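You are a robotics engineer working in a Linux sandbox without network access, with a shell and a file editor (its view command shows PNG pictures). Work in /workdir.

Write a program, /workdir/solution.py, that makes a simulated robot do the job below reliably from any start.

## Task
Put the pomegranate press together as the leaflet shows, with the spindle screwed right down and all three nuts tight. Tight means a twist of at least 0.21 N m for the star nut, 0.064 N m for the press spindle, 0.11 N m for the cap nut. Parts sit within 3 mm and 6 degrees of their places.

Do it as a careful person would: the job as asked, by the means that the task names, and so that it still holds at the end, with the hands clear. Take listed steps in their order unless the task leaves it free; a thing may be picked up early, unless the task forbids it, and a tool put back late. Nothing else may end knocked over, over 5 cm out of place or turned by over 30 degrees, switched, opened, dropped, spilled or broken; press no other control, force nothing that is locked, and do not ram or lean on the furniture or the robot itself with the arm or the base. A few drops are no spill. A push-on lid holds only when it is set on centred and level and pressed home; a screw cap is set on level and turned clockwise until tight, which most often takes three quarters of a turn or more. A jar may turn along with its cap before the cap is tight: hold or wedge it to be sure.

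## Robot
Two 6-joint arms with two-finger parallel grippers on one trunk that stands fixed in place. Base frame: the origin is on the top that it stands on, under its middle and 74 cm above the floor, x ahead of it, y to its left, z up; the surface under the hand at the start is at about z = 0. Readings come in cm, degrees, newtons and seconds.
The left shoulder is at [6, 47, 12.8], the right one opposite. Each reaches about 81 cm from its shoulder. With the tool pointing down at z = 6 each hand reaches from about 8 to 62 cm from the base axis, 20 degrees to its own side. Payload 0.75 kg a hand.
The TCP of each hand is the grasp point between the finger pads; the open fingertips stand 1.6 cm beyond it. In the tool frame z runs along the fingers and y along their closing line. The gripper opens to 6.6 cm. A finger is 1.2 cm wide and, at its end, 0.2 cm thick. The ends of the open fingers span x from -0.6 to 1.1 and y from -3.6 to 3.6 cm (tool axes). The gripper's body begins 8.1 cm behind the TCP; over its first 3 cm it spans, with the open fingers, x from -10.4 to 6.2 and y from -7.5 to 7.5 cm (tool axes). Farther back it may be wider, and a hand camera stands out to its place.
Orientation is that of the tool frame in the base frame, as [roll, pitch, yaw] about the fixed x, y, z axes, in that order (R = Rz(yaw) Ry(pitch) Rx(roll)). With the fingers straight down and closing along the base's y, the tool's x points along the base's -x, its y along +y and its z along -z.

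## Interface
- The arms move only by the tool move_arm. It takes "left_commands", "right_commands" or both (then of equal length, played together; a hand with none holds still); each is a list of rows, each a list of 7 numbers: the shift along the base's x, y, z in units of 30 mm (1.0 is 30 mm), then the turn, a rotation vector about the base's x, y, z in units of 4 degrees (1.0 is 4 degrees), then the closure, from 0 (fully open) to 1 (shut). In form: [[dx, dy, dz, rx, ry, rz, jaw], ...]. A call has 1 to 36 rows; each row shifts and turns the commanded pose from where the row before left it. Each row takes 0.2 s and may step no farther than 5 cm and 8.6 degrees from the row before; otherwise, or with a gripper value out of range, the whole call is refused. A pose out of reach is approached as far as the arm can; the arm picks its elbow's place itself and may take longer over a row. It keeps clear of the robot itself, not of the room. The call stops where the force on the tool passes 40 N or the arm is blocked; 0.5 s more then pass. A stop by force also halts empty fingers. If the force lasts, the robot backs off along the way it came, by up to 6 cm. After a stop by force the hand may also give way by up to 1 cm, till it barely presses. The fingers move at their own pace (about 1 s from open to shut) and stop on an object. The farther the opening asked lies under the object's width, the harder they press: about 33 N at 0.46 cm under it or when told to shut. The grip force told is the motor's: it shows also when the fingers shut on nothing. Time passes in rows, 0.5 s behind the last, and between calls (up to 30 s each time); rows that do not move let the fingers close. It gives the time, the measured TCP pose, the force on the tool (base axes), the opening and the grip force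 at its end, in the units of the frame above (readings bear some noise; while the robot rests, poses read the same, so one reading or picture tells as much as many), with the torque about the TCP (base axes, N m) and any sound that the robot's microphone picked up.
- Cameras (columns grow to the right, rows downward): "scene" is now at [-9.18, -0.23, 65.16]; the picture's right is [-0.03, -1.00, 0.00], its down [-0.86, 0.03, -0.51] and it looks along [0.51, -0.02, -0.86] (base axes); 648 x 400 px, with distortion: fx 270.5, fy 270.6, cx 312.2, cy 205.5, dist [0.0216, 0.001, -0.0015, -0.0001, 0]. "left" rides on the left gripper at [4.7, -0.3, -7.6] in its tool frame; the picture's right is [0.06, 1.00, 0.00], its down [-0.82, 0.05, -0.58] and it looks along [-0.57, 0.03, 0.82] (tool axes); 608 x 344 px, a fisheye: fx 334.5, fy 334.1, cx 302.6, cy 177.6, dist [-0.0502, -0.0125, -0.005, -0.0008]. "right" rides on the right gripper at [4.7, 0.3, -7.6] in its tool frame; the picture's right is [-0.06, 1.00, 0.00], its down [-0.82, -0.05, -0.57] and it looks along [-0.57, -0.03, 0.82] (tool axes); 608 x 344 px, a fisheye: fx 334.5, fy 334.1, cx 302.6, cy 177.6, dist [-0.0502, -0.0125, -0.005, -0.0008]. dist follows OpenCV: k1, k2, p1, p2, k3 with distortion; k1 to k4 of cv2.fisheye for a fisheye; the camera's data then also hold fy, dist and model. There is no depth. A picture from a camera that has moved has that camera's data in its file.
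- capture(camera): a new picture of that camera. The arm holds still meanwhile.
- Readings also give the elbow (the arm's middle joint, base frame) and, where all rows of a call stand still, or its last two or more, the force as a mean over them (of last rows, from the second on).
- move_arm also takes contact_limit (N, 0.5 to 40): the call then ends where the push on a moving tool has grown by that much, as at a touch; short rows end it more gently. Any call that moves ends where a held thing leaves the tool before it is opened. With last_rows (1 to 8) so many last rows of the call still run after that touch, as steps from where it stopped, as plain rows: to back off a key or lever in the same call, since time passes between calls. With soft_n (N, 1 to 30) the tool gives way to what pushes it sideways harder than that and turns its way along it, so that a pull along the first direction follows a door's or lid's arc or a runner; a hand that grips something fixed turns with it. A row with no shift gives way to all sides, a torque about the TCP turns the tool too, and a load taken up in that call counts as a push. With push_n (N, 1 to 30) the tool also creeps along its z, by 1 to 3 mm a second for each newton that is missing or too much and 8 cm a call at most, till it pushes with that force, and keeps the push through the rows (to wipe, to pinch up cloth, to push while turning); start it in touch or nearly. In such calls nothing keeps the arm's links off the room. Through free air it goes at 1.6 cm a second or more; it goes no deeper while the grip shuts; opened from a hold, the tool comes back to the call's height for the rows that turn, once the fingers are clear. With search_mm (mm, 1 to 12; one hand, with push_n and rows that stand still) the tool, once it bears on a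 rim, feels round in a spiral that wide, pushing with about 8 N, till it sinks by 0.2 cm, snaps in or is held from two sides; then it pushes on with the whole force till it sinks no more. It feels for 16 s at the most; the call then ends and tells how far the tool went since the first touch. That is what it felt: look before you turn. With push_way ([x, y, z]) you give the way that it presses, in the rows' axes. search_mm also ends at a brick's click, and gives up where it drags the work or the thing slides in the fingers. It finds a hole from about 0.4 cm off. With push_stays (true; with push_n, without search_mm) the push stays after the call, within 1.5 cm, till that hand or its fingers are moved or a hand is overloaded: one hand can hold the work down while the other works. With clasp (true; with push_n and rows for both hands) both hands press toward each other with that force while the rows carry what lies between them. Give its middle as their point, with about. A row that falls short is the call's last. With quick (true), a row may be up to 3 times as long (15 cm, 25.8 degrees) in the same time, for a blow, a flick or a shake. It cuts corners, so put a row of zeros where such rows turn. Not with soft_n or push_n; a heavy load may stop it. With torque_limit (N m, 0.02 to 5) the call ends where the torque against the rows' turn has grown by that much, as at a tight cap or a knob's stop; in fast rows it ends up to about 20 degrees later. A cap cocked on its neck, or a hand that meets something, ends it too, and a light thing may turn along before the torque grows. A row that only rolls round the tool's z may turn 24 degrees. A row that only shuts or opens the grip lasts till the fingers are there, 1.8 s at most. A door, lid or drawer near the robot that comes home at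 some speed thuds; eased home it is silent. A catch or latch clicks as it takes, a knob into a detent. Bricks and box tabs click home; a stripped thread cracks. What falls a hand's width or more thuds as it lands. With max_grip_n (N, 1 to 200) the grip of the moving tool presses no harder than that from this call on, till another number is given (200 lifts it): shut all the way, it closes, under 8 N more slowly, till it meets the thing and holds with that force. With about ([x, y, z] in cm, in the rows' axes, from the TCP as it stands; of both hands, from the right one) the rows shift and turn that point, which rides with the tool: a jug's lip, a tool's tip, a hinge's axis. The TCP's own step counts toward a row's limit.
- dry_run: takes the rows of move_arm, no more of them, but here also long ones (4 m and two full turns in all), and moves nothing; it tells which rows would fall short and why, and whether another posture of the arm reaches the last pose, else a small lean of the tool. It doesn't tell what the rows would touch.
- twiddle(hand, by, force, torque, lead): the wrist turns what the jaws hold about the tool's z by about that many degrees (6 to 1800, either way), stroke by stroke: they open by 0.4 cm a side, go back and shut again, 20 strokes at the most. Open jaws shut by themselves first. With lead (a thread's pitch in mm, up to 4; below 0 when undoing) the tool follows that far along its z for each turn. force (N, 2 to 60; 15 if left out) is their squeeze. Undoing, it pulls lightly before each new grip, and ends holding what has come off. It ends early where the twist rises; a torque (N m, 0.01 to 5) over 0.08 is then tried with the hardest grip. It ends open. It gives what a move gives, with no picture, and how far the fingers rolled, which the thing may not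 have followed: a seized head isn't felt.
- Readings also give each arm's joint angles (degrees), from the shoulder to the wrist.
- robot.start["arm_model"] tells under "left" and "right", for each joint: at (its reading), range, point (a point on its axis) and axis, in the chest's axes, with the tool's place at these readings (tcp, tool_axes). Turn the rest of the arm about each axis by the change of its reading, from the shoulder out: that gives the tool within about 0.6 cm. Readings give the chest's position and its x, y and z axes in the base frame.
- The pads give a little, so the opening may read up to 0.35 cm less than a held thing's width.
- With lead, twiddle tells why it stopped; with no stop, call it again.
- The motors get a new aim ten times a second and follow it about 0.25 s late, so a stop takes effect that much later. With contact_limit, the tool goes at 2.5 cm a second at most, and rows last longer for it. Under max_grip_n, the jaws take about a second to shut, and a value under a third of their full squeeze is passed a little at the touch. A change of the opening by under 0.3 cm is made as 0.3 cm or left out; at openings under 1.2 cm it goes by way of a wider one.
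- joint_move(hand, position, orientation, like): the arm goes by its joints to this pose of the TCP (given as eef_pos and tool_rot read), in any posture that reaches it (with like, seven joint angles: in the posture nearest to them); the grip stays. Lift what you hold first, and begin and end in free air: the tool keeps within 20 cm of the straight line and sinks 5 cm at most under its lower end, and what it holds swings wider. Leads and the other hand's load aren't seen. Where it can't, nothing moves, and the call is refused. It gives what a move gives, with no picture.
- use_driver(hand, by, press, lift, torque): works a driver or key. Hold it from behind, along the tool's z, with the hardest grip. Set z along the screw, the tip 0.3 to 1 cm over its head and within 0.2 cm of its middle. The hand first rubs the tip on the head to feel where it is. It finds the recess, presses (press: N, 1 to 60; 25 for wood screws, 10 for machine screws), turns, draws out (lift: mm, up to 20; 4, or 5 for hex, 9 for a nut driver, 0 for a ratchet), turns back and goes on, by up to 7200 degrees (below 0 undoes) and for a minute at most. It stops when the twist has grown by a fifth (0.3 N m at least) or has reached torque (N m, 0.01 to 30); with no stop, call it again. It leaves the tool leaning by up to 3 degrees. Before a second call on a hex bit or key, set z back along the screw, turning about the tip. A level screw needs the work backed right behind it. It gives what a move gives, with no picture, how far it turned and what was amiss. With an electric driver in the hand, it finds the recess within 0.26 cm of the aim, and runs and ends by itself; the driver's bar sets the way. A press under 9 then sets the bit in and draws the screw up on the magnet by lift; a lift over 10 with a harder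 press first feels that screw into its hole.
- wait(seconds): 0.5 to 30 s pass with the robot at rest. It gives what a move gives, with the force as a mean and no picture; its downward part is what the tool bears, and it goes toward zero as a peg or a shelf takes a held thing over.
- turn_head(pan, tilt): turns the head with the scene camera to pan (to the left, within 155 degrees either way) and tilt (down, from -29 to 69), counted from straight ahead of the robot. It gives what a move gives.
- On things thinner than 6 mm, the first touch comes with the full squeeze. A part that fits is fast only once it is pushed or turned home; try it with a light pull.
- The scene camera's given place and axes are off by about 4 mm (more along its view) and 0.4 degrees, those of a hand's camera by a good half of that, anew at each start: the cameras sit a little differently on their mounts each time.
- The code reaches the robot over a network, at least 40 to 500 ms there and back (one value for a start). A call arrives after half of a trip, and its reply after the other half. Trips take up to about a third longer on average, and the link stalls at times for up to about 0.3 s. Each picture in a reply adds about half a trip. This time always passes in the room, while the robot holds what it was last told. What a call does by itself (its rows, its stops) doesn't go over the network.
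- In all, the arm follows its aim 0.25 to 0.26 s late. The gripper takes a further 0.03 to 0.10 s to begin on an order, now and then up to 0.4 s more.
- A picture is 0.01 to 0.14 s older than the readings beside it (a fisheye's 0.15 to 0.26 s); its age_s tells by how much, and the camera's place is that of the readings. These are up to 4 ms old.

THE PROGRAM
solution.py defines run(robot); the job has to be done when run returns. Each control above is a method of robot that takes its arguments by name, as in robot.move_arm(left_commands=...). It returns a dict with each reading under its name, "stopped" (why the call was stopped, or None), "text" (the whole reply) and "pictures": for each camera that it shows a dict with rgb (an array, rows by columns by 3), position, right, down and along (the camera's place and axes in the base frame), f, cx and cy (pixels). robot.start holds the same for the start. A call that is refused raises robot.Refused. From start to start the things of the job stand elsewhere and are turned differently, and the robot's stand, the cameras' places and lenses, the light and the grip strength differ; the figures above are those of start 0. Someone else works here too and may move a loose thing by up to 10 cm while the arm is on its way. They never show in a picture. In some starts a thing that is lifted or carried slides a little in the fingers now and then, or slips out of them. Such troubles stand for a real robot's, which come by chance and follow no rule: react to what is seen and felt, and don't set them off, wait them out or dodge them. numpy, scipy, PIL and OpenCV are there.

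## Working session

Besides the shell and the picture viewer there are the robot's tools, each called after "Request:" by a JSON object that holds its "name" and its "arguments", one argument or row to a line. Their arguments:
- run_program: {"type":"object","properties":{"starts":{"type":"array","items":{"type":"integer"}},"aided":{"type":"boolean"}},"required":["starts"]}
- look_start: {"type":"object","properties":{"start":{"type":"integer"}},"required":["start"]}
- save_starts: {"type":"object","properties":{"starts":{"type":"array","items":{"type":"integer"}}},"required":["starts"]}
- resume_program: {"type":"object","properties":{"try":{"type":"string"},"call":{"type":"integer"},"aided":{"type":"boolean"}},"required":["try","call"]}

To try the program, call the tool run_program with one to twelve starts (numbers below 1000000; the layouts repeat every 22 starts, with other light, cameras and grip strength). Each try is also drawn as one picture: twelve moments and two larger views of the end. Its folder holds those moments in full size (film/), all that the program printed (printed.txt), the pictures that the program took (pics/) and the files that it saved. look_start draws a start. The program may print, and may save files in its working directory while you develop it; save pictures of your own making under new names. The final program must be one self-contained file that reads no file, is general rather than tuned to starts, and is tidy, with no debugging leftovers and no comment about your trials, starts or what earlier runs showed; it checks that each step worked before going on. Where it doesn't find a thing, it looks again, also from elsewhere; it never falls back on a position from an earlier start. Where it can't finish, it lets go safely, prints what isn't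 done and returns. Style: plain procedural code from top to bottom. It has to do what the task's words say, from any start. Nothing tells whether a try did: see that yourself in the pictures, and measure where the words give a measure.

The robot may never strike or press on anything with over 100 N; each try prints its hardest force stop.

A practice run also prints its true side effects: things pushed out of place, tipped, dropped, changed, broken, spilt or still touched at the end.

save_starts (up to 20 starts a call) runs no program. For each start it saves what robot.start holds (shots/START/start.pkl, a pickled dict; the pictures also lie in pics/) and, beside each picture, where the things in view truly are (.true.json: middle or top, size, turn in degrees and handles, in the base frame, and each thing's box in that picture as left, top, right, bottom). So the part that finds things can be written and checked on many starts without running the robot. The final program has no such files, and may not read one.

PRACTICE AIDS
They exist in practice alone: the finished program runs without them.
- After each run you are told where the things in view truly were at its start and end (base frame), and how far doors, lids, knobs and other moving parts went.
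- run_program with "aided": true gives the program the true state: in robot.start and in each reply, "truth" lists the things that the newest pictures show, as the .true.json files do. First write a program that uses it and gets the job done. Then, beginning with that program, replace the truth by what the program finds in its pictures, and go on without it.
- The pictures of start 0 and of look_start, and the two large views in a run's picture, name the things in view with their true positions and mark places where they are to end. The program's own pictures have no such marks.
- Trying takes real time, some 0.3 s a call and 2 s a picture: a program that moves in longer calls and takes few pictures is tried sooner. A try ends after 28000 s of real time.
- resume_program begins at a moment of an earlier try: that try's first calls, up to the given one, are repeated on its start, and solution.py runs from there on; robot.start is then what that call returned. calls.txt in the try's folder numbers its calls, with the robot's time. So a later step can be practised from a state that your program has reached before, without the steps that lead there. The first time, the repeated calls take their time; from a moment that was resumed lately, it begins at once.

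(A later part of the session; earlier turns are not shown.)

```bash
cd /workdir; cat src/i_find.py | head -330
```

```text
from h_look import *
from scipy.ndimage import binary_fill_holes, maximum_filter
# ---------------------------------------------------------------- finding things on the table

CELL = 0.3
TABLE = np.stack(np.meshgrid(np.arange(-4, 74, CELL), np.arange(-75, 52, CELL), [0.0], indexing="ij"), -1)[:, :, 0]


def look(colour, level, turns=(0,), rest=np.eye(4), least=0.19, sure=0.19, perch=0.0):
    """colour: (low, high) of brightness, redness and yellowness against the table's; level: the height of the outline;
    rest: how it lies; least: the score that counts as a find; sure: the match that bears it out from close by;
    perch: the height of things that it may lie on."""
    return Record(low=np.array(colour[0]), high=np.array(colour[1]), level=level, turns=turns, rest=rest, least=least,
                  sure=sure, perch=perch)


RED = (-1.6, 0.3, -0.5), (0.3, 1.4, -0.1)
STEEL = (-1.2, -0.25, -0.35), (0.7, -0.08, -0.12)
PALE = (-0.5, -0.25, -0.35), (0.7, -0.06, -0.08)
SHINY = (-1.2, -0.25, -0.4), (1.0, -0.05, -0.08)
WHITE = (0.12, -0.25, -0.35), (0.9, -0.08, -0.12)
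DARK = (-1.8, -0.25, -0.4), (-0.45, -0.04, -0.08)
BROWN = (-1.3, 0.06, -0.08), (-0.45, 0.25, 0.15)
SHADED = (-1.1, -0.08, -0.12), (-0.4, 0.05, 0.1)
GOLD = (-1.2, -0.05, 0.22), (0.7, 0.4, 2.0)
WOOD = (-0.5, -0.04, -0.06), (0.4, 0.05, 0.12)
ALL_ROUND = range(0, 360, 15)
LYING_SPINDLE = pose((0, 0, 1.3)) @ nod(90) @ pose((0, 0, -5))
LOOKS = {
    "base": look(RED, 1.3, ALL_ROUND),
    "leaflet": look(PALE, 0, (-4, 4), least=0.1),
    "rack": look(BROWN, 0.8, ALL_ROUND),
    "bar": look(RED, 1.3, range(0, 180, 10), sure=0.28),
    "pan": look(STEEL, 0.8, ALL_ROUND),
    "grip": look(RED, 1.0),
    "basket": look(SHADED, 5.5),
    "disc": look(WHITE, 1.0, sure=0.28),
    "plunger": look(DARK, 0.45),
    "catcher": look(STEEL, 2.0, sure=0.23),
    "cup": look(PALE, 4.0, sure=0.23),
    "star": look(DARK, 1.2, sure=0.23),
    "cap": look(GOLD, 0.9, sure=0.23),
    "spindle": look(SHINY, 1.3, rest=LYING_SPINDLE, least=0.12),
    "washer": look(GOLD, 0.2, sure=0.23, perch=1.5),
    "tube": look(SHINY, 0.8, range(0, 180, 15), pose((0, 0, 0.8)) @ nod(90) @ pose((0, 0, -4.55))),
}
LARGE = ("base", "leaflet", "rack", "bar", "pan")
LOW = 2.0
TIPS_TO = {"cup": 90, "catcher": 56, "basket": 90, "plunger": 110, "washer": 90, "star": 42, "cap": 90}
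ANY_TURN = {"star": (-20, 0, 20), "grip": range(-40, 41, 10), "spindle": (-30, 0, 30)}


def raw_tints(view):
    """Brightness, redness and yellowness as logarithms: of each pixel, and of points all over the table's plane."""
    r, g, b = np.moveaxis(np.log(view.light) / GAMMA, -1, 0)
    raw, pixels = np.stack([g, r - g, g - b], -1), pixels_of(view, TABLE[::3, ::3])
    return raw, sample(raw, pixels[in_picture(view.lens, pixels)])


def wood_tints(picture):
    """How a camera shows the wooden table: the commonest tints of about that kind in a picture of it."""
    _, some = raw_tints(make_view(picture, frame(camera_pose(picture))))
    alike = np.all(np.abs(some[::23, None] - some) < (0.3, 0.05, 0.06), axis=-1)
    likely = np.exp(-0.5 * norm((some[::23] - (4.9, 0.23, 0.36)) / (0.6, 0.2, 0.18)) ** 2)
    return np.median(some[alike[np.argmax(alike.sum(1) * likely)]], 0)


def tints(view):
    """The tints of each pixel against those of the table."""
    if not hasattr(view, "tints"):
        raw, some = raw_tints(view)
        wood = some[np.all(np.abs(some - view.wood) < (0.7, 0.11, 0.14), axis=1)]
        wood = wood[wood[:, 0] > np.median(wood[:, 0]) - 0.25] if len(wood) else view.wood[None]
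        view.tints = (raw - np.median(wood, 0)).astype(np.float32)
        for _ in range(2):
            bare = likeness(view, *WOOD)[::4, ::4, None]
            drift = blurred(view.tints[::4, ::4] * bare, 6) / (blurred(bare, 6)[..., None] + 0.05)
            view.tints -= cv2.resize(drift, tuple(view.lens.size))
    return view.tints


def likeness(view, low, high):
    """From 0 to 1, how well each pixel lies within these tints."""
    beyond = np.maximum(np.maximum(low - tints(view), tints(view) - high), 0) / (0.12, 0.04, 0.05)
    return np.exp(-0.5 * (beyond ** 2).sum(-1)).astype(np.float32)


def shows(view, pixels):
    return in_picture(view.lens, pixels, 0) & (True if view.mask is None else sample(view.mask, pixels) < 0.5)


def from_above(view, image, level):
    """An image of this view as seen from above at one height."""
    pixels = pixels_of(view, TABLE + UP * level)
    return sample(image, pixels) * shows(view, pixels)


def on_floor(view, pixels):
    """The points of the table's plane that these pixels show."""
    camera = world(view.camera)
    rays = pixel_rays(view.lens, pixels) @ camera[:3, :3].T
    return (camera[:3, 3] + rays * camera[2, 3] / np.maximum(-rays[:, 2:], 0.01)).reshape(pixels.shape[:-1] + (3,))


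def table_edge(view):
    """Where the wooden table ends on the right."""
    wood = from_above(view, likeness(view, *WOOD), 0)[(TABLE[:, 0, 0] > 26) & (TABLE[:, 0, 0] < 66)]
    return float(TABLE[0, np.argmax(wood.mean(0) > 0.4), 1])


def wall_foot(view, edge):
    """How far ahead the table and the counter beside it meet the wall."""
    ground = lattice((65, 80), (edge - 14, edge + 20), (0, 0), 0.25).reshape(-1, 61, 3)
    strip = blurred(sample(tints(view), pixels_of(view, ground)), 2)
    change = np.abs(np.gradient(strip[..., 1:], axis=1)).sum(-1)
    return float(ground[0, np.argmax(np.minimum(change, 0.025).mean(0)), 0])


def middle_of(shape, T):
    corners = apply(T, shape.corners)
    return (corners.max(0) + corners.min(0)) / 2


def outline_filter(shape, T):
    """Weights that reward a colour within the shape's outline from above and punish it just outside."""
    half = int(norm(apply(T, shape.corners)[:, :2]).max() / CELL) + 6
    x, y = np.mgrid[-half:half + 1, -half:half + 1] * CELL
    eye, back = UP * 900, inv(T)
    rays = (np.stack([x, y, 0 * x], -1).reshape(-1, 3) - eye) @ T[:3, :3]
    inside = binary_fill_holes(first_hit(shape, apply(back, eye), rays).reshape(x.shape) < 9)
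    around = maximum_filter(inside, 9) & ~maximum_filter(inside, 3)
    return (inside / inside.sum() - 0.8 * around / around.sum()).astype(np.float32)


def coloured_places(job, view, kind, hidden):
    """Poses at which the view has a patch with the colour and the outline of this kind of thing, the best first."""
    spec = LOOKS[kind]
    like, open_ = likeness(view, spec.low, spec.high), 1 - hidden.astype(np.float32)
    guessed = blurred(like * open_, 2) / (blurred(open_, 2) + 0.05)
    image = from_above(view, np.where(hidden, guessed, like), spec.level)
    weights = outline_filter(SHAPES[kind], spec.rest)
    centre, size = ((len(weights) - 1) / 2,) * 2, weights.shape
    scores = np.array([cv2.filter2D(image, -1, cv2.warpAffine(weights, cv2.getRotationMatrix2D(centre, turn, 1), size),
                                    borderType=cv2.BORDER_CONSTANT) for turn in spec.turns])
    on_table = (TABLE[..., 1] > job.edge - 1) & (TABLE[..., 0] < job.wall - 3)
    peaks = np.argwhere((scores == maximum_filter(scores, (3, 11, 11), mode="wrap")) & (scores > 0.15) & on_table)
    peaks = sorted(map(tuple, peaks), key=lambda peak: -scores[peak])[:40]
    return [flat(*TABLE[i, j], spec.turns[k]) @ spec.rest for k, i, j in peaks]


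def match_on_table(view, thing, T, solids, radius, turns=(0,)):
    """Slides and turns a thing from the pose T till it fits the view. Gives the match and the pose."""
    turn = 0 if thing.kind in ROUND and tilt_of(T) < 20 else 10
    leeway = (0.4, 3, 3) if thing.fallen else (0.1, 0.3, 0.3)
    spot = frame(pose(middle_of(thing.shape, T)), (radius, radius, *leeway, turn))
    body = frame(inv(spot.T) @ T, parent=spot, shape=thing.shape)
    body.name = thing.name  #DBG
    return search(view, spot, [body], solids, radius, turns), world(body)


def resting(shape, T, xy, height=0.0):
    """The shape turned like T, with its middle over xy and its lowest point at this height."""
    return shifted(T, np.r_[xy - middle_of(shape, T)[:2], height - apply(T, shape.corners)[:, 2].min()])


def is_level(thing, T):
    return min(tilt_of(T), tilt_of(T @ inv(LOOKS[thing.kind].rest))) < 4


def fallen_poses(view, thing, T, solids, radius):
    """Matches and poses for a fallen part, the best first. It may lie on something, lean on it or have tipped."""
    shape, spec, xy = thing.shape, LOOKS[thing.kind], middle_of(thing.shape, T)[:2]
    turns, below = ANY_TURN.get(thing.kind, spec.turns), heights_round(T, shape, solids)
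    found = [match_on_table(view, thing, resting(shape, spec.rest, xy, height), solids, radius, turns)
             for height in {0.0, max(below[below < LOW])}]
    level = spin(yaw_of(best_of(found)[1] @ inv(spec.rest))) @ spec.rest
    poses = [(spin(way) @ nod(tilt) @ spin(-way) @ level, ANY_TURN.get(thing.kind, (0,)))
             for way in range(0, 360, 60) for tilt in (10, 22) if below.any()]
    poses += [(nod(TIPS_TO[thing.kind]), ALL_ROUND)] if thing.kind in TIPS_TO else []
    found += [match_on_table(view, thing, resting(shape, T, xy), solids, radius, turns) for T, turns in poses]
    found.append(match_on_table(view, thing, T, solids, radius))
    return sorted([(match * (1 if is_level(thing, T) else 0.85), T) for match, T in found], key=lambda fit: -fit[0])


def silhouette(view, solids, pixels):
    """How far off the solids are met behind these pixels; inf where none is."""
    camera = world(view.camera)
    rays, depth = pixel_rays(view.lens, pixels) @ camera[:3, :3].T, np.full(len(pixels), np.inf)
    for solid in solids:
        back = inv(world(solid))
        depth = np.minimum(depth, first_hit(solid.shape, apply(back, camera[:3, 3]), rays @ back[:3, :3].T))
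    return depth


def hidden_by(view, solids):
    """The pixels that show these solids."""
    pixels = np.stack(np.meshgrid(*(np.arange(0.5, size, 2) for size in view.lens.size)), -1)
    met = silhouette(view, solids, pixels.reshape(-1, 2)).reshape(pixels.shape[:2]) < np.inf
    return np.kron(met, np.ones((2, 2), bool))


def robot_solids():
    return [frame(pose((x, y, 0)), shape=turned([(r + 1, 0), (r + 1, min(top, 20)), (0, min(top, 20))], []))
            for x, y, r, top in ROBOT_POSTS]


def colour_match(view, kind, T, solids, edge):
    """From 0 to 1, how well a thing at T has its own colour within its outline and bare table around it.

    A standing tube mirrors its surroundings and has no colour of its own."""
    if kind == "tube" and tilt_of(T) < 20:
        return 0.9
    corners = pixels_of(view, apply(T, SHAPES[kind].corners))
    low, high = corners.min(0), corners.max(0)
    step = max(0.7, np.sqrt(np.prod(high - low)) / 40)
    grid = np.stack(np.meshgrid(*(np.arange(a - 7 * step, b + 7 * step, step) for a, b in zip(low, high))), -1)
    own, others = (silhouette(view, bodies, grid.reshape(-1, 2)).reshape(grid.shape[:2])
                   for bodies in ([frame(T, shape=SHAPES[kind])], solids))
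    inside, shown = binary_fill_holes(own < np.inf), shows(view, grid)
    around = maximum_filter(inside, 13) & ~maximum_filter(inside, 5) & shown & (others == np.inf)
    around &= on_floor(view, grid)[..., 1] > edge + 1
    seen = inside & shown & (others >= own)
    coloured = sample(likeness(view, LOOKS[kind].low, LOOKS[kind].high), grid)[seen].sum()
    coloured /= max(seen.sum(), 0.5 * inside.sum(), 1)
    bare = (sample(likeness(view, *WOOD), grid)[around].sum() + 8) / (around.sum() + 10)
    return float(coloured * bare)


def is_loose(thing):
    return thing.parent is None


def height_under(T, shape, others):
    """The height of the other things at the middle of a shape at T."""
    x, y, _ = middle_of(shape, T)
    posts = [post for other in others for post in posts_of(other)]
    return max([top for px, py, radius, top in posts if np.hypot(x - px, y - py) < radius] + [0])


def heights_round(T, shape, others):
    """The heights of the table and of the other things within a shape's span round its place."""
    middle = middle_of(shape, T)
    span = norm(apply(T, shape.corners)[:, :2] - middle[:2]).max() + 1
    posts = np.array([(*middle[:2], 0, 0)] + [post for other in others for post in posts_of(other)])
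    return posts[norm(posts[:, :2] - middle[:2]) - posts[:, 2] < span, 3]


def round_axis(radius, heights, angles=(0,)):
    """Places along an axis, across it and toward the eye."""
    return [(z, radius * np.sin(angle), radius * np.cos(angle)) for z in heights for angle in angles]


FLUTES = round_axis(1.3, np.linspace(-0.75, 0.7, 4), np.linspace(-0.75, 0.75, 6))
BESIDE_FLUTES = (round_axis(1.3, (-1.35, 1.35), (-0.75, -0.55, 0.55, 0.75))
                 + round_axis(1.75, (-0.6, 0.5), (-1.57, 1.57)))
SHAFT = round_axis(0.5, np.linspace(-4.65, -1.25, 9), (-0.4, 0.4))
BESIDE_SHAFT = round_axis(0.95, np.linspace(-4.5, -1.7, 4), (-1.57, 1.57)) + round_axis(0, (-5.5, -5.7, -5.9))
HEAD, BEYOND_HEAD = round_axis(0.25, (1.4, 1.9, 2.5, 2.9)), round_axis(0.3, (3.7, 4.1, 4.5))


def grain(view):
    """Each pixel's squared slopes in brightness (xx, xy, yy), and how much it looks like bright steel."""
    if not hasattr(view, "grain"):
        gx, gy = (cv2.Sobel(np.log(view.rgb.mean(-1) + 20), -1, dx, 1 - dx) / 8 for dx in (1, 0))
        view.grain = np.dstack([blurred(np.dstack([gx * gx, gx * gy, gy * gy]), 1.3), likeness(view, *SHINY)])
    return view.grain


def spindle_scores(view, places):
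    """How well the view shows a lying spindle with its collar at each x, y, z and heading.

    It mirrors the table, so its outline is faint; but its collar is fluted, and its thread ribbed and grey."""
    axis = np.c_[np.cos(np.radians(places[:, 3])), np.sin(np.radians(places[:, 3])), np.zeros(len(places))]
    across = unit(np.cross(axis, world(view.camera)[:3, 3] - places[:, :3]))

    def shown(probes, fluted=False):
        points = places[:, None, :3] + np.array(probes) @ np.stack([axis, across, np.cross(across, axis)], 1)
        pixels = pixels_of(view, points)
        dx, dy = np.moveaxis(unit(pixels_of(view, points + 0.05 * axis[:, None]) - pixels), -1, 0)
        xx, xy, yy, grey = np.moveaxis(sample(grain(view), pixels), -1, 0)
        along = np.maximum(xx * dx ** 2 + 2 * xy * dx * dy + yy * dy ** 2, 0)
        along, athwart = np.sqrt(along), np.sqrt(np.maximum(xx + yy - along, 0))
        stripes = np.maximum(athwart - along if fluted else along - athwart / 2, 0) ** 2
        stripes, seen = stripes / (stripes + 0.0009), shows(view, pixels)
        likeliness = stripes if fluted else 0.6 * stripes + 0.4 * grey
        return (likeliness * seen).sum(1) / np.maximum(seen.sum(1), 0.7 * len(probes))

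    collar = shown(FLUTES, True) - 0.8 * shown(BESIDE_FLUTES, True)
    ends = shown(SHAFT) - 0.8 * shown(BESIDE_SHAFT) + 0.4 * (shown(HEAD) - shown(BEYOND_HEAD))
    return np.sqrt(np.maximum(collar, 0) * np.maximum(ends, 0))


def spot_spindle(job, view, spots):
    """The best score and pose for a spindle that lies with its collar near one of these spots, maybe on the rack."""
    rack = job.things["rack"]
    places = np.c_[spots, np.zeros(len(spots))][:, None] + np.outer(ALL_ROUND, (0, 0, 0, 1))
    near = np.array(list(itertools.product((-1, 0, 1), (-1, 0, 1), (0,), range(-32, 33, 16))))
    for step, keep in ((0.25, 12), (0.12, 4), (0.06, 1), (0, 1)):
        places = places.reshape(-1, 4)
        on_rack = np.all(np.abs(apply(inv(rack.T), places[:, :3])[:, :2] + (0.5, 0)) < (12.4, 3.4), axis=1) & rack.seen
        places[:, 2] = 1.3 + BOARD * on_rack
        batches = np.array_split(places, len(places) // 8000 + 1)
        scores = np.concatenate([spindle_scores(view, batch) for batch in batches])
        places = places[np.argsort(-scores)[:keep], None] + near * step
    x, y, z, heading = places[0, 0]
    return float(scores.max()), flat(x, y, z - 1.3, heading) @ LYING_SPINDLE


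def lying_spindle(job, view, thing, solids):
    """Looks for the lying spindle wherever the table right under the camera is in plain view."""
    spots, eye = TABLE[::2, ::2].reshape(-1, 3), world(view.camera)[:3, 3]
    keep = (spots[:, 1] > job.edge) & (norm(spots - eye) < min(38, 1.35 * eye[2]))
    for x, y, radius, *_ in ROBOT_POSTS + [(*place[:2], 1.5) for place in thing.not_at]:
        keep &= norm(spots[:, :2] - (x, y)) > radius + 1
    pixels = pixels_of(view, spots[keep, None] + np.c_[circle(1.6, 6), np.full(6, 1.7)])
    plain = shows(view, pixels) & (sample(hidden_by(view, solids + robot_solids()).astype(np.float32), pixels) < 0.5)
    return spot_spindle(job, view, spots[keep][plain.all(1)]) if plain.all(1).any() else (0.0, thing.T)


def sightings(job, view, thing, solids, hidden):
    """Where the view may show the thing, as (score, pose), the likeliest first."""
    spec, rack, found, poses = LOOKS[thing.kind], job.things["rack"], [], []
    if thing.fallen:
        hidden = hidden_by(view, [other for other in solids if other is not rack and other is not thing.holder])
    if thing.kind == "spindle":
        score, T = lying_spindle(job, view, thing, [other for other in solids if other is not rack])
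        found += [(score / 3, T)] * (score > 0.42)
    else:
        poses = [(T, height_under(T, thing.shape, solids)) for T in coloured_places(job, view, thing.kind, hidden)]
        poses = [raised(T, height) for T, height in poses if height <= (LOW if thing.fallen else spec.perch)][:7]
```

```bash
cd /workdir; sed -n '330,500p' src/i_find.py; cat src/j_take.py
```

```text
        poses = [raised(T, height) for T, height in poses if height <= (LOW if thing.fallen else spec.perch)][:7]
    racked = [rack.T @ pose(place) for place in RACK_PLACES.get(thing.kind, []) if rack.seen]
    poses += [T for T in racked if not height_under(T, thing.shape, [other for other in solids if other is not rack])]
    turns = (-5, 5) if len(spec.turns) > 1 else ANY_TURN.get(thing.kind, (0,))
    for rank, T in enumerate(poses):
        if thing.fallen and rank < 3:
            match, T = fallen_poses(view, thing, T, solids, 1.5)[0]
        else:
            match, T = match_on_table(view, thing, T, solids, 9 if thing.kind == "leaflet" else 1.2, turns)
        if not any(norm((middle_of(thing.shape, T) - place)[:2]) < 1.2 for place in thing.not_at):
            homes = [job.things["base"]] * (thing.fallen or not racked) + [rack] * bool(racked)
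            far = min(norm(T[:3, 3] - home.T[:3, 3]) / 65 * home.seen for home in homes) * (thing.kind not in LARGE)
            found.append((match * colour_match(view, thing.kind, T, solids, job.edge) / (1 + 2 * far ** 4), T))
    return sorted(found, key=lambda sighting: -sighting[0])


def stock_rack(job):
    """Puts the tubes and washers that have not left the rack on their places there."""
    rack = job.things["rack"]
    for kind in ("tube", "washer"):
        for number, place in enumerate(RACK_PLACES[kind], 1):
            thing = job.things[f"{kind} {number}"]
            if thing.racked:
                thing.T, thing.seen = rack.T @ pose(place), rack.seen


def note_place(thing, T):
    """Takes over where a thing is seen, unless it still lies where it was measured from close by."""
    if not (thing.seen and thing.measured and norm((T - thing.T)[:2, 3]) < 2.5):
        thing.T, thing.seen, thing.measured = T, True, False


def assign(job, view, things):
    """Gives each of these things the sighting that suits all of them best, if there is one."""
    solids = [other for other in job.things.values() if other.seen and not any(other is thing for thing in things)]
    hidden = hidden_by(view, solids)
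    places, options = [], {}
    for row, thing in enumerate(things):
        spec = LOOKS[thing.kind]
        for score, T in sightings(job, view, thing, solids, hidden)[::-1]:
            ray = unit(np.r_[middle_of(thing.shape, T)[:2], spec.level] - world(view.camera)[:3, 3])
            column = next((k for k, place in enumerate(places) if norm(place - ray) < 0.028), len(places))
            places[column:column + 1] = [ray]
            if score > spec.least:
                options[row, column] = score * (1.5 if thing.seen and norm((T - thing.T)[:2, 3]) < 2 else 1), T
    job.scores = {things[r].name: round(s, 2) for (r, c), (s, _) in sorted(options.items(), key=lambda o: o[1][0])}  #DBG
    worth = np.zeros((len(things), len(places) + len(things)))
    for key, (score, _) in options.items():
        worth[key] = score
    for key in zip(*linear_sum_assignment(-worth)):
        if key in options:
            note_place(things[key[0]], options[key][1])


def map_clutter(job, view):
    """Posts over all that is neither bare table nor a known thing, as high as the head's view allows it to be."""
    known = [thing for thing in job.things.values() if thing.seen] + robot_solids()
    strange = (likeness(view, *WOOD) < 0.1) & ~maximum_filter(binary_fill_holes(hidden_by(view, known)), 9)
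    strange = cv2.morphologyEx(strange.astype(np.float32), cv2.MORPH_OPEN, np.ones((3, 3)))
    ground = lattice((0, 70), (job.edge + 3, 58), (0, 0), 1.5)
    filled = np.array([sample(strange, pixels_of(view, ground + UP * z)) > 0.4 for z in range(27)])
    heights = np.cumprod(filled, axis=0).sum(0)
    job.clutter = [(x, y, 1.1, top if top > 24 else min(top + 1, 9)) for (x, y, _), top in zip(ground, heights) if top]
    job.clutter += [(x, job.edge - 17, 6, 14) for x in range(14, 75, 6)]


def head_view(job, pan=0):
    command(job, "turn_head", pan=pan, tilt=56)
    picture = job.robot.capture(camera="scene")["pictures"]["scene"]
    return make_view(picture, frame(shifted(camera_pose(picture), job.head_shift)), job.wood["scene"])


def follow_base(job, view, radius, turns):
    """Finds the base, with the parts on it, near its last place. Gives the match."""
    base = job.things["base"]
    base.prior, base.sigma = base.T, np.array([radius, radius, 0.1, 0.3, 0.3, 10])
    match = search(view, base, with_parts(job, base), [], radius, turns)
    base.T, base.sigma = flat(*base.T[:2, 3], 0, yaw_of(base.T)), np.zeros(6)
    return match


def survey(job, view):
    """Finds what is on the table in a picture of the head's camera."""
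    solids, job.edge = [], table_edge(view)
    job.wall = wall_foot(view, job.edge) - 1
    for kind in LARGE:
        thing = job.things[kind]
        if kind == "base" and thing.seen:
            follow_base(job, view, 11, range(-24, 25, 6))
        elif is_loose(thing) and not (kind == "leaflet" and thing.seen):
            for score, T in sightings(job, view, thing, solids, hidden_by(view, solids))[:1]:
                if score > LOOKS[kind].least:
                    note_place(thing, T)
        if is_loose(thing) and thing.seen:
            solids += with_parts(job, thing)
    stock_rack(job)
    assign(job, view, [thing for thing in job.things.values()
                       if is_loose(thing) and not thing.racked and thing.kind not in LARGE + ("spindle",)])
    map_clutter(job, view)


def lose_sight(thing):
    thing.not_at.append(middle_of(thing.shape, thing.T))
    thing.seen, thing.racked = False, thing.racked and len(thing.not_at) < 2
    return Trouble(f"the {thing.name} is not where it was seen")


def is_lying_spindle(thing):
    return thing.kind == "spindle" and thing.seen and tilt_of(thing.T) > 45


def measure_spindle(job, arm, thing):
    """Looks straight down on the lying spindle, and on the rack if that is near. Faint finds count if they agree."""
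    rack, middle = job.things["rack"], middle_of(thing.shape, thing.T)
    finds = [(0.5, thing.T)] * thing.measured
    for distance, side in ((16, 0), (20, 50), (14, -50)):
        steep = tool_pose(middle, bearing(middle - SHOULDER[arm.side]) + side, -30)
        bring_camera(job, arm, middle, distance, steep, lean_cost=1.0)
        view = hand_view(job, arm)
        if rack.seen and norm(middle - rack.T[:3, 3]) < 14:
            match, T = match_on_table(view, rack, rack.T, [], 1.5, (-2, 2))
            print('  rack', round(match, 2), as_six(inv(rack.T) @ T))  #DBG
            rack.T = flat(*T[:2, 3], 0, yaw_of(T)) if match > 0.3 else rack.T
            stock_rack(job)
        score, T = spot_spindle(job, view, middle + lattice((-4, 4), (-4, 4), (0, 0), 0.5))
        print('  spindle', round(score, 2), middle_of(thing.shape, T), round(bearing(T[:3, 2])))  #DBG
        support = [other for other, U in finds if norm(as_six(inv(T) @ U) / np.repeat((0.7, 12), 3)) < 1]
        if score > 0.53 or score + max(support, default=0) > 0.79:
            thing.T, thing.measured = T, True
            return
        finds.append((score, T))
    raise lose_sight(thing)


def looking_arm(job, point):
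    """The arm for a look at this point, with its fingers and the other arm out of the way."""
    arm, other = (job.arms[side] for side in ("left", "right")[::1 if point[1] > 12 else -1])
    park(job, other)
    set_gap(job, arm, FULL_GAP)
    return arm


def sweep(job, things, count):
    """Looks for things with the hands' cameras, first round the places where they are likeliest."""
    spots = [*lattice((6, 60), (job.edge + 8, 8), (0, 0), 14), *lattice((20, 60), (20, 34), (0, 0), 14)]
    spots += [thing.T[:3, 3] * (1, 1, 0) for thing in things if not thing.seen and thing.T[0, 3] < job.wall]
    for _ in range(count):
        lost = [thing for thing in things if not thing.seen]
        if not lost or not spots:
            break
        likeliest = lost[0].T[:3, 3] if lost[0].T[0, 3] < job.wall else job.things["rack"].T[:3, 3] + (3, 8, 0)
        spot = spots.pop(int(np.argmin(norm(np.array(spots) - likeliest))))
        try:
            arm = looking_arm(job, spot)
            bring_camera(job, arm, spot, 27, tool_pose(spot, bearing(spot - SHOULDER[arm.side]), -15))
            assign(job, hand_view(job, arm), lost)
            print('  sweep', [thing.name for thing in lost], job.scores)  #DBG
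            for thing in filter(is_lying_spindle, lost):
                measure_spindle(job, arm, thing)
        except Trouble:
            continue
from i_find import *
# ---------------------------------------------------------------- how each part is held and where it goes


def part(width, pinch, grips, seats, entry, turn=15, force=200, opening=2.0, leans=(0, 10, 20, 30, 40, -10, -20),
         lift=1.5, slack=0.0):
    """width: across the fingers; pinch: the point between the pads that does the gripping; grips: (x, y, z, azimuth) on
    the part; seats: its places on the base; entry: the height at which it meets its guide; turn: its symmetry;
    slack: how far over its seat it is let go."""
    return Record(width=width, pinch=np.array(pinch, float), grips=grips, seats=seats, entry=entry, turn=turn,
                  force=force, opening=min(width + opening, FULL_GAP), leans=leans, lift=lift, slack=slack)


def on_rods(z):
    return [(x, 0, z) for x in RODS]


BESIDE_EARS = [(*xy, 1.2, bearing(xy) + side) for xy in circle(4.56, 12)[[1, 5, 7, 11]] for side in (-90, 90)]
SLANTS = (45, 55, 35, 65, 25, -45, -55, -35, -65)
PARTS = {
    "cup": part(4.72, (0.3, 0, 0.5), [(0, 0, 2.9, 0)], [(*CUP_RING, 1.4)], 1.7, force=12),
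    "catcher": part(5.42, (0.3, 0, 0.7), [(0, 0, 1.9, 0)], [(*CUP_RING, 3.65)], 5.4, force=12),
    "pan": part(0.24, (0.4, 0, 1.05), BESIDE_EARS, [(0, 0, 6.2)], ROD_TOP, turn=360, leans=(0, 10, -10, 20)),
    "disc": part(5.44, (0.4, 0, 1.25), [(0, 0, 0.65, 0)], [(0, 0, 6.62)], 7.5, force=20, leans=(0, 8, -8)),
    "basket": part(0.23, (0.3, 0, 0.5), [(0, 2.95, 4.6, 0), (0, -2.95, 4.6, 0)], [(0, 0, 6.62)], 7.85),
    "plunger": part(1.6, (0.3, 0, 0.5), [(0, 0, 5.0, 0)], [(0, 0, 7.82)], 12.15, force=20),
    "tube": part(1.6, (0.3, 0, 0.5), [(0, 0, 5.2, 0), (0, 0, 7.5, 0)], on_rods(6.62), ROD_TOP, lift=3.5),
    "bar": part(3.18, (0.3, 0, 0.7), [(x, 0, 1.3, 0) for x in (0, -3, 3)], [(0, 0, 15.72)], ROD_TOP, turn=180),
    "washer": part(1.6, (0.45, 0, 1.3), [(0, 0, 0.1, 0)], on_rods(17.5), ROD_TOP, opening=1.2, slack=0.6),
    "star": part(3.0, (0.2, 0, 0.9), [(0, 0, 1.15, 90)], on_rods(17.7), ROD_TOP, turn=60, force=20, opening=1.6,
                 leans=(0, 10, -10, 20), slack=0.9),
    "spindle": part(2.6, (0.3, 0, 0.9), [(0, 0, 5.0, 0)], [(0, 0, 13.8)], 17.5, opening=1.4, leans=SLANTS, lift=3.5,
                    slack=1.5),
    "grip": part(5.6, (0.3, 0, 1.25), [(0, 0, 0.65, 0)], [(0, 0, 19.8)], 22.0, turn=30, force=20, leans=(0, 8, -8)),
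    "cap": part(2.2, (0.3, 0, 1.15), [(0, 0, 0.85, 0)], [(0, 0, 21.0)], 22.0, leans=(0, 10, -10), slack=0.65),
    "loose washer": part(1.6, (0.45, 0, 1.3), [(0, 0, 0.55, 0)], on_rods(17.5), ROD_TOP, opening=1.2, leans=(0,),
                         slack=0.6),
    "lying washer": part(1.6, (0.45, 0, 1.3), [(0, 0, 0.1, 0)], on_rods(17.5), ROD_TOP, opening=1.2, leans=()),
    "lying tube": part(1.6, (0.3, 0, 1.15), [(0, 0, 5.2, 0)], on_rods(6.62), ROD_TOP, leans=SLANTS, lift=2.5),
}
SECOND_HOLDS = {
    "spindle": part(1.13, (0.4, 0, 1.15), [(0, 0, z, 0) for z in (2.6, 1.9, 1.2)], [], 0, opening=1.0, lift=2.5),
    "catcher": part(1.0, (0.3, 0, 1.1), [(0, y, 1.9, 0) for y in (2.2, -2.2)], [], 0, force=12, opening=1.6, lift=2.5),
    "cup": part(0.35, (0.3, 0, 0.7), [(0, y, 3.3, 0) for y in (2.2, -2.2)], [], 0, force=12, opening=1.6, lift=2.5),
}


def hold_at(thing, T):
    """How the part is to be held when it is taken from this pose."""
    state = "lying " if tilt_of(T) > 45 else "" if thing.racked and T[2, 3] > 0.5 else "loose "
    return PARTS.get(state + thing.kind, PARTS[thing.kind])


def set_goal(thing):
    """Chooses how the part is to be held and where it goes, by how it stands now."""
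    thing.lying = tilt_of(world(thing)) > 45 or thing.kind == "spindle"
    thing.spec = hold_at(thing, world(thing))
    thing.seat = thing.spec.seats[thing.number]
    thing.depth = thing.spec.entry - thing.seat[2]
    thing.hover = thing.depth + (2.8 if is_keyed(thing) else 1.8)


# ---------------------------------------------------------------- taking parts up


def grasp_pose(spec, grip, lean):
    """The tool's pose in the part's axes."""
    return tool_pose(grip[:3], grip[3], lean) @ pose(-spec.pinch)


def ease(arm, room, poses, floor=0.0):
    """How comfortable a set of tool poses is: below zero if one of them is blocked or out of reach."""
    if poses[0][2, 2] > -0.3 or apply(poses[0], room.hand[:, :3])[:, 2].min() < floor + 0.22:
        return -9.0
    angles = [motor_angles(arm, T) for T in poses]
    if not all(within_limits(q, 1.5) for q in angles):
        return -9.0
    slack = min(np.minimum(q - JOINT_LOW, JOINT_HIGH - q).min() for q in angles)
    gap = min(clearance(room, T) for T in poses)
    return gap + 0.1 if gap < 0.3 else min(gap, 1.5) + min(slack, 15) / 15 + 0.5 - max(abs(q[3]) for q in angles) / 180


def room_for(job, arm, thing, spec):
    """The surroundings of the open hand at a part. The fingers may reach into the pan once that is on the base.

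    At a part that is hemmed in, they may come closer to its low neighbours."""
    pan = job.things["pan"]
    room = surroundings(job, arm, [thing] + [pan] * pan.done, spec.opening, load=False)
    room.posts[room.posts[:, 3] < 4, 2] -= thing.hemmed_in
    return room


def pick_choices(job, arm, thing, spec, grasp, place):
    """The tool's poses that take the part from this place with this grasp. Those that have failed count less."""
    room, floor = room_for(job, arm, thing, spec), min(apply(place, thing.shape.corners)[:, 2].min(), 0)
    choices = []
    for turn in range(0, 360, spec.turn):
        T = place @ spin(turn) @ grasp
        failures = sum(norm(as_six(inv(T) @ failed) / (3, 3, 3, 25, 25, 40)) < 1 for failed in thing.failed)
        choices.append((ease(arm, room, [T, raised(T, 3), raised(T, 6)], floor) * 0.5 ** failures, T))
    return choices


def seat_choices(job, arm, thing, grasp):
    """The tool's poses that have the part on its seat with this grasp."""
    room = room_for(job, arm, thing, thing.spec)
    heights = np.linspace(1, thing.hover, 4)
    turns = range(0, 360, thing.spec.turn if is_keyed(thing) else 15)
    poses = [thing.holder.T @ pose(thing.seat) @ spin(turn) @ grasp for turn in turns]
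    return [(ease(arm, room, [raised(T, h) for h in heights]), T) for T in poses]


def choose_grasp(job, arm, thing, place):
    """The tool's pose that takes the part from this place so that it can be put on its seat."""
    spec, choices = hold_at(thing, place), []
    for rank, lean in enumerate(spec.leans):
        for order, grip in enumerate(spec.grips):
            grasp = grasp_pose(spec, grip, lean)
            score, T = best_of(pick_choices(job, arm, thing, spec, grasp, place))
            if score > 0:
                score = min(score, best_of(seat_choices(job, arm, thing, grasp))[0])
                choices.append((score * 0.9 ** rank * 0.99 ** order, T))
        if best_of(choices)[0] > 3 * 0.9 ** (rank + 1):
            break
    return best_of(choices)


def neighbours(job, thing):
    centre = world(thing)[:3, 3]
    return [other for other in job.things.values() if other is not thing and other.seen
            and norm(world(other)[:3, 3] - centre) < 25]


def examine(job, thing):
    """Finds out from two sides how a part that has fallen lies."""
    middle, others, views, found = middle_of(thing.shape, thing.T), neighbours(job, thing), [], []
    arm, rest = looking_arm(job, middle), LOOKS[thing.kind].rest
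    for side in (-45, 45):
        bring_camera(job, arm, middle, 18, tool_pose(middle, bearing(middle - SHOULDER[arm.side]) + side))
        views.append(hand_view(job, arm))
    park(job, job.arms["left"])
    for view, second in (views, views[::-1]):
        for match, T in fallen_poses(view, thing, thing.T, others, 2.8)[:4]:
            found.append((np.sqrt(match * match_on_table(second, thing, T, others, 0.8)[0]), T))
    match, T = best_of(found)
    print('  examined', round(match, 2), middle_of(thing.shape, T), round(tilt_of(T)), [(round(m, 2), round(tilt_of(U))) for m, U in found])  #DBG
    if match < 0.8 * LOOKS[thing.kind].sure:
        raise lose_sight(thing)
    standing = T @ inv(rest)
    thing.fallen, thing.measured = tilt_of(standing) > 4 or standing[2, 3] > 0.5, True
    thing.T = T if thing.fallen else flat(*standing[:2, 3], 0, yaw_of(standing)) @ rest


def check_perch(view, washer, others, radius, match):
    """A washer that has slid off its rib fits the picture clearly better on the rack's board or on the table."""
    fits = [match_on_table(view, washer, raised(washer.T, height - washer.T[2, 3]), others, radius)
            for height in (0, BOARD) if height < washer.T[2, 3] - 0.4]
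    lower_match, T = best_of(fits)
    if lower_match > 1.2 * max(match, LOOKS["washer"].sure):
        washer.T, washer.measured, washer.racked = T, True, False
        raise Trouble(f"the {washer.name} lies lower than expected")


def measure_loose(job, arm, thing, radius, turns=(0,)):
    """Fits a loose part to a new picture; it counts as lost if it isn't there.

    Glare, or the fingers' shade once they are round it, may hide its colour."""
    view, others = hand_view(job, arm), neighbours(job, thing)
    match, T = match_on_table(view, thing, thing.T, others, radius, turns)
    if thing.kind == "washer" and radius > 1 and not thing.lying:
        check_perch(view, thing, others, radius, match)
    colour = colour_match(view, thing.kind, T, others, job.edge)
    print('  look', round(match, 2), round(colour, 2), (T - thing.T)[:3, 3], round(wrap(yaw_of(T) - yaw_of(thing.T))))  #DBG
    wrong_colour = match * colour < 0.03 and match < 0.45 and radius > 0.5
    if match < (LOOKS[thing.kind].sure if radius > 1 else 0.12) or wrong_colour:
        raise lose_sight(thing)
    thing.T, thing.measured = T, True


def look_closely(job, arm, thing, T):
    """Measures the part from a pose like the one that is to take it."""
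    set_gap(job, arm, FULL_GAP)
    if is_lying_spindle(thing):
        return measure_spindle(job, arm, thing)
    size = np.ptp(apply(thing.T, thing.shape.corners), axis=0).max()
    looking_down = T @ nod(max(0, 125 - tilt_of(T @ arm.mount)))
    bring_camera(job, arm, middle_of(thing.shape, thing.T), 13 + 0.5 * size, looking_down)
    if tilt_of(thing.T) > 20:
        turns = (-10, -5, 0, 5, 10, 173, 180, 187)
    else:
        turns = (0,) if thing.kind in ROUND else ANY_TURN.get(thing.kind, (-10, -5, 0, 5, 10))
    measure_loose(job, arm, thing, 2.8, turns)


def no_hold(thing):
    thing.hemmed_in = min(thing.hemmed_in + 0.25, 1.0)
    return Trouble(f"there is no room to take the {thing.name}")


def take(job, arm, thing, spec, T):
    """Looks at the part, grips it with the tool at about this pose, and lifts it."""
    grasp = inv(thing.T) @ T
    look_closely(job, arm, thing, T)
    score, T = best_of([(score - 0.02 * norm(rotvec(other @ inv(T))), other)
                        for score, other in pick_choices(job, arm, thing, spec, grasp, thing.T) if score > -0.1])
    if T is None:
        raise no_hold(thing)
    thing.failed.append(T)
    grasp, before = inv(thing.T) @ T, thing.T
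    set_gap(job, arm, spec.opening)
    top = apply(thing.T, thing.shape.corners)[:, 2].max()
    above = raised(T, max(top + 2.6 - T[2, 3], 2))
    approach(job, arm, above)
    settle(job, arm, above, tolerance=0.2)
    measure_loose(job, arm, thing, 0.8)
    T = raised(thing.T @ grasp, (before - thing.T)[2, 3] / 2)
    slide(job, arm, T, 0.5)
    settle(job, arm, T, spec.pinch, 0.12)
    measure_loose(job, arm, thing, 0.4)
    print('  at grasp', (inv(hand_pose(arm)) @ thing.T - inv(grasp))[:3, 3], miss(arm, T))  #DBG
    if norm(miss(arm, T, spec.pinch)[:3]) > 0.6:
        raise Trouble(f"the hand does not get to the {thing.name}")
    if spec is PARTS["loose washer"]:
        slide(job, arm, raised(T, -0.55), 0.15, free=False)
    lift = thing.spec.entry + 1 - thing.T[2, 3] if is_over_seat(thing) and thing.T[2, 3] > 1 else spec.lift
    pinch(job, arm, thing, spec, grasp)
    thing.failed.pop()
    thing.not_at.clear()
    rise(job, arm, max(lift, spec.lift))


def close_on(job, arm, thing, spec, force):
    """Shuts the fingers, and makes sure that they have the part between them."""
    set_gap(job, arm, 0, force)
    give = 0.6 if thing.kind == "star" else 0.52 if spec.width > 4 else 0.37
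    if not max(spec.width - give, 0.1) < arm.gap < spec.width + 0.35:
        set_gap(job, arm, spec.opening if is_loose(thing) or thing.kind in WITH_PLAY else FULL_GAP)
        raise Trouble(f"the fingers did not close on the {thing.name}")


def pinch(job, arm, thing, spec, grasp):
    """Takes hold of the part, which draws it into the middle between the fingers."""
    held = inv(hand_pose(arm)) @ world(thing)
    held[1, 3] -= apply(held @ grasp, spec.pinch)[1]
    close_on(job, arm, thing, spec, spec.force)
    print('  gap', arm.gap, job.reply[arm.side + '_finger_force'])  #DBG
    hold = frame(pose(spec.pinch) @ nod(bearing(held[[2, 0], 2])), parent=arm.hand)
    thing.T, thing.parent = inv(hold.T) @ held, hold
    thing.racked = thing.measured = thing.fallen = False
    thing.hemmed_in = 0.0
    arm.load, arm.load_gap, thing.held_match = thing, arm.gap, 1.0
```

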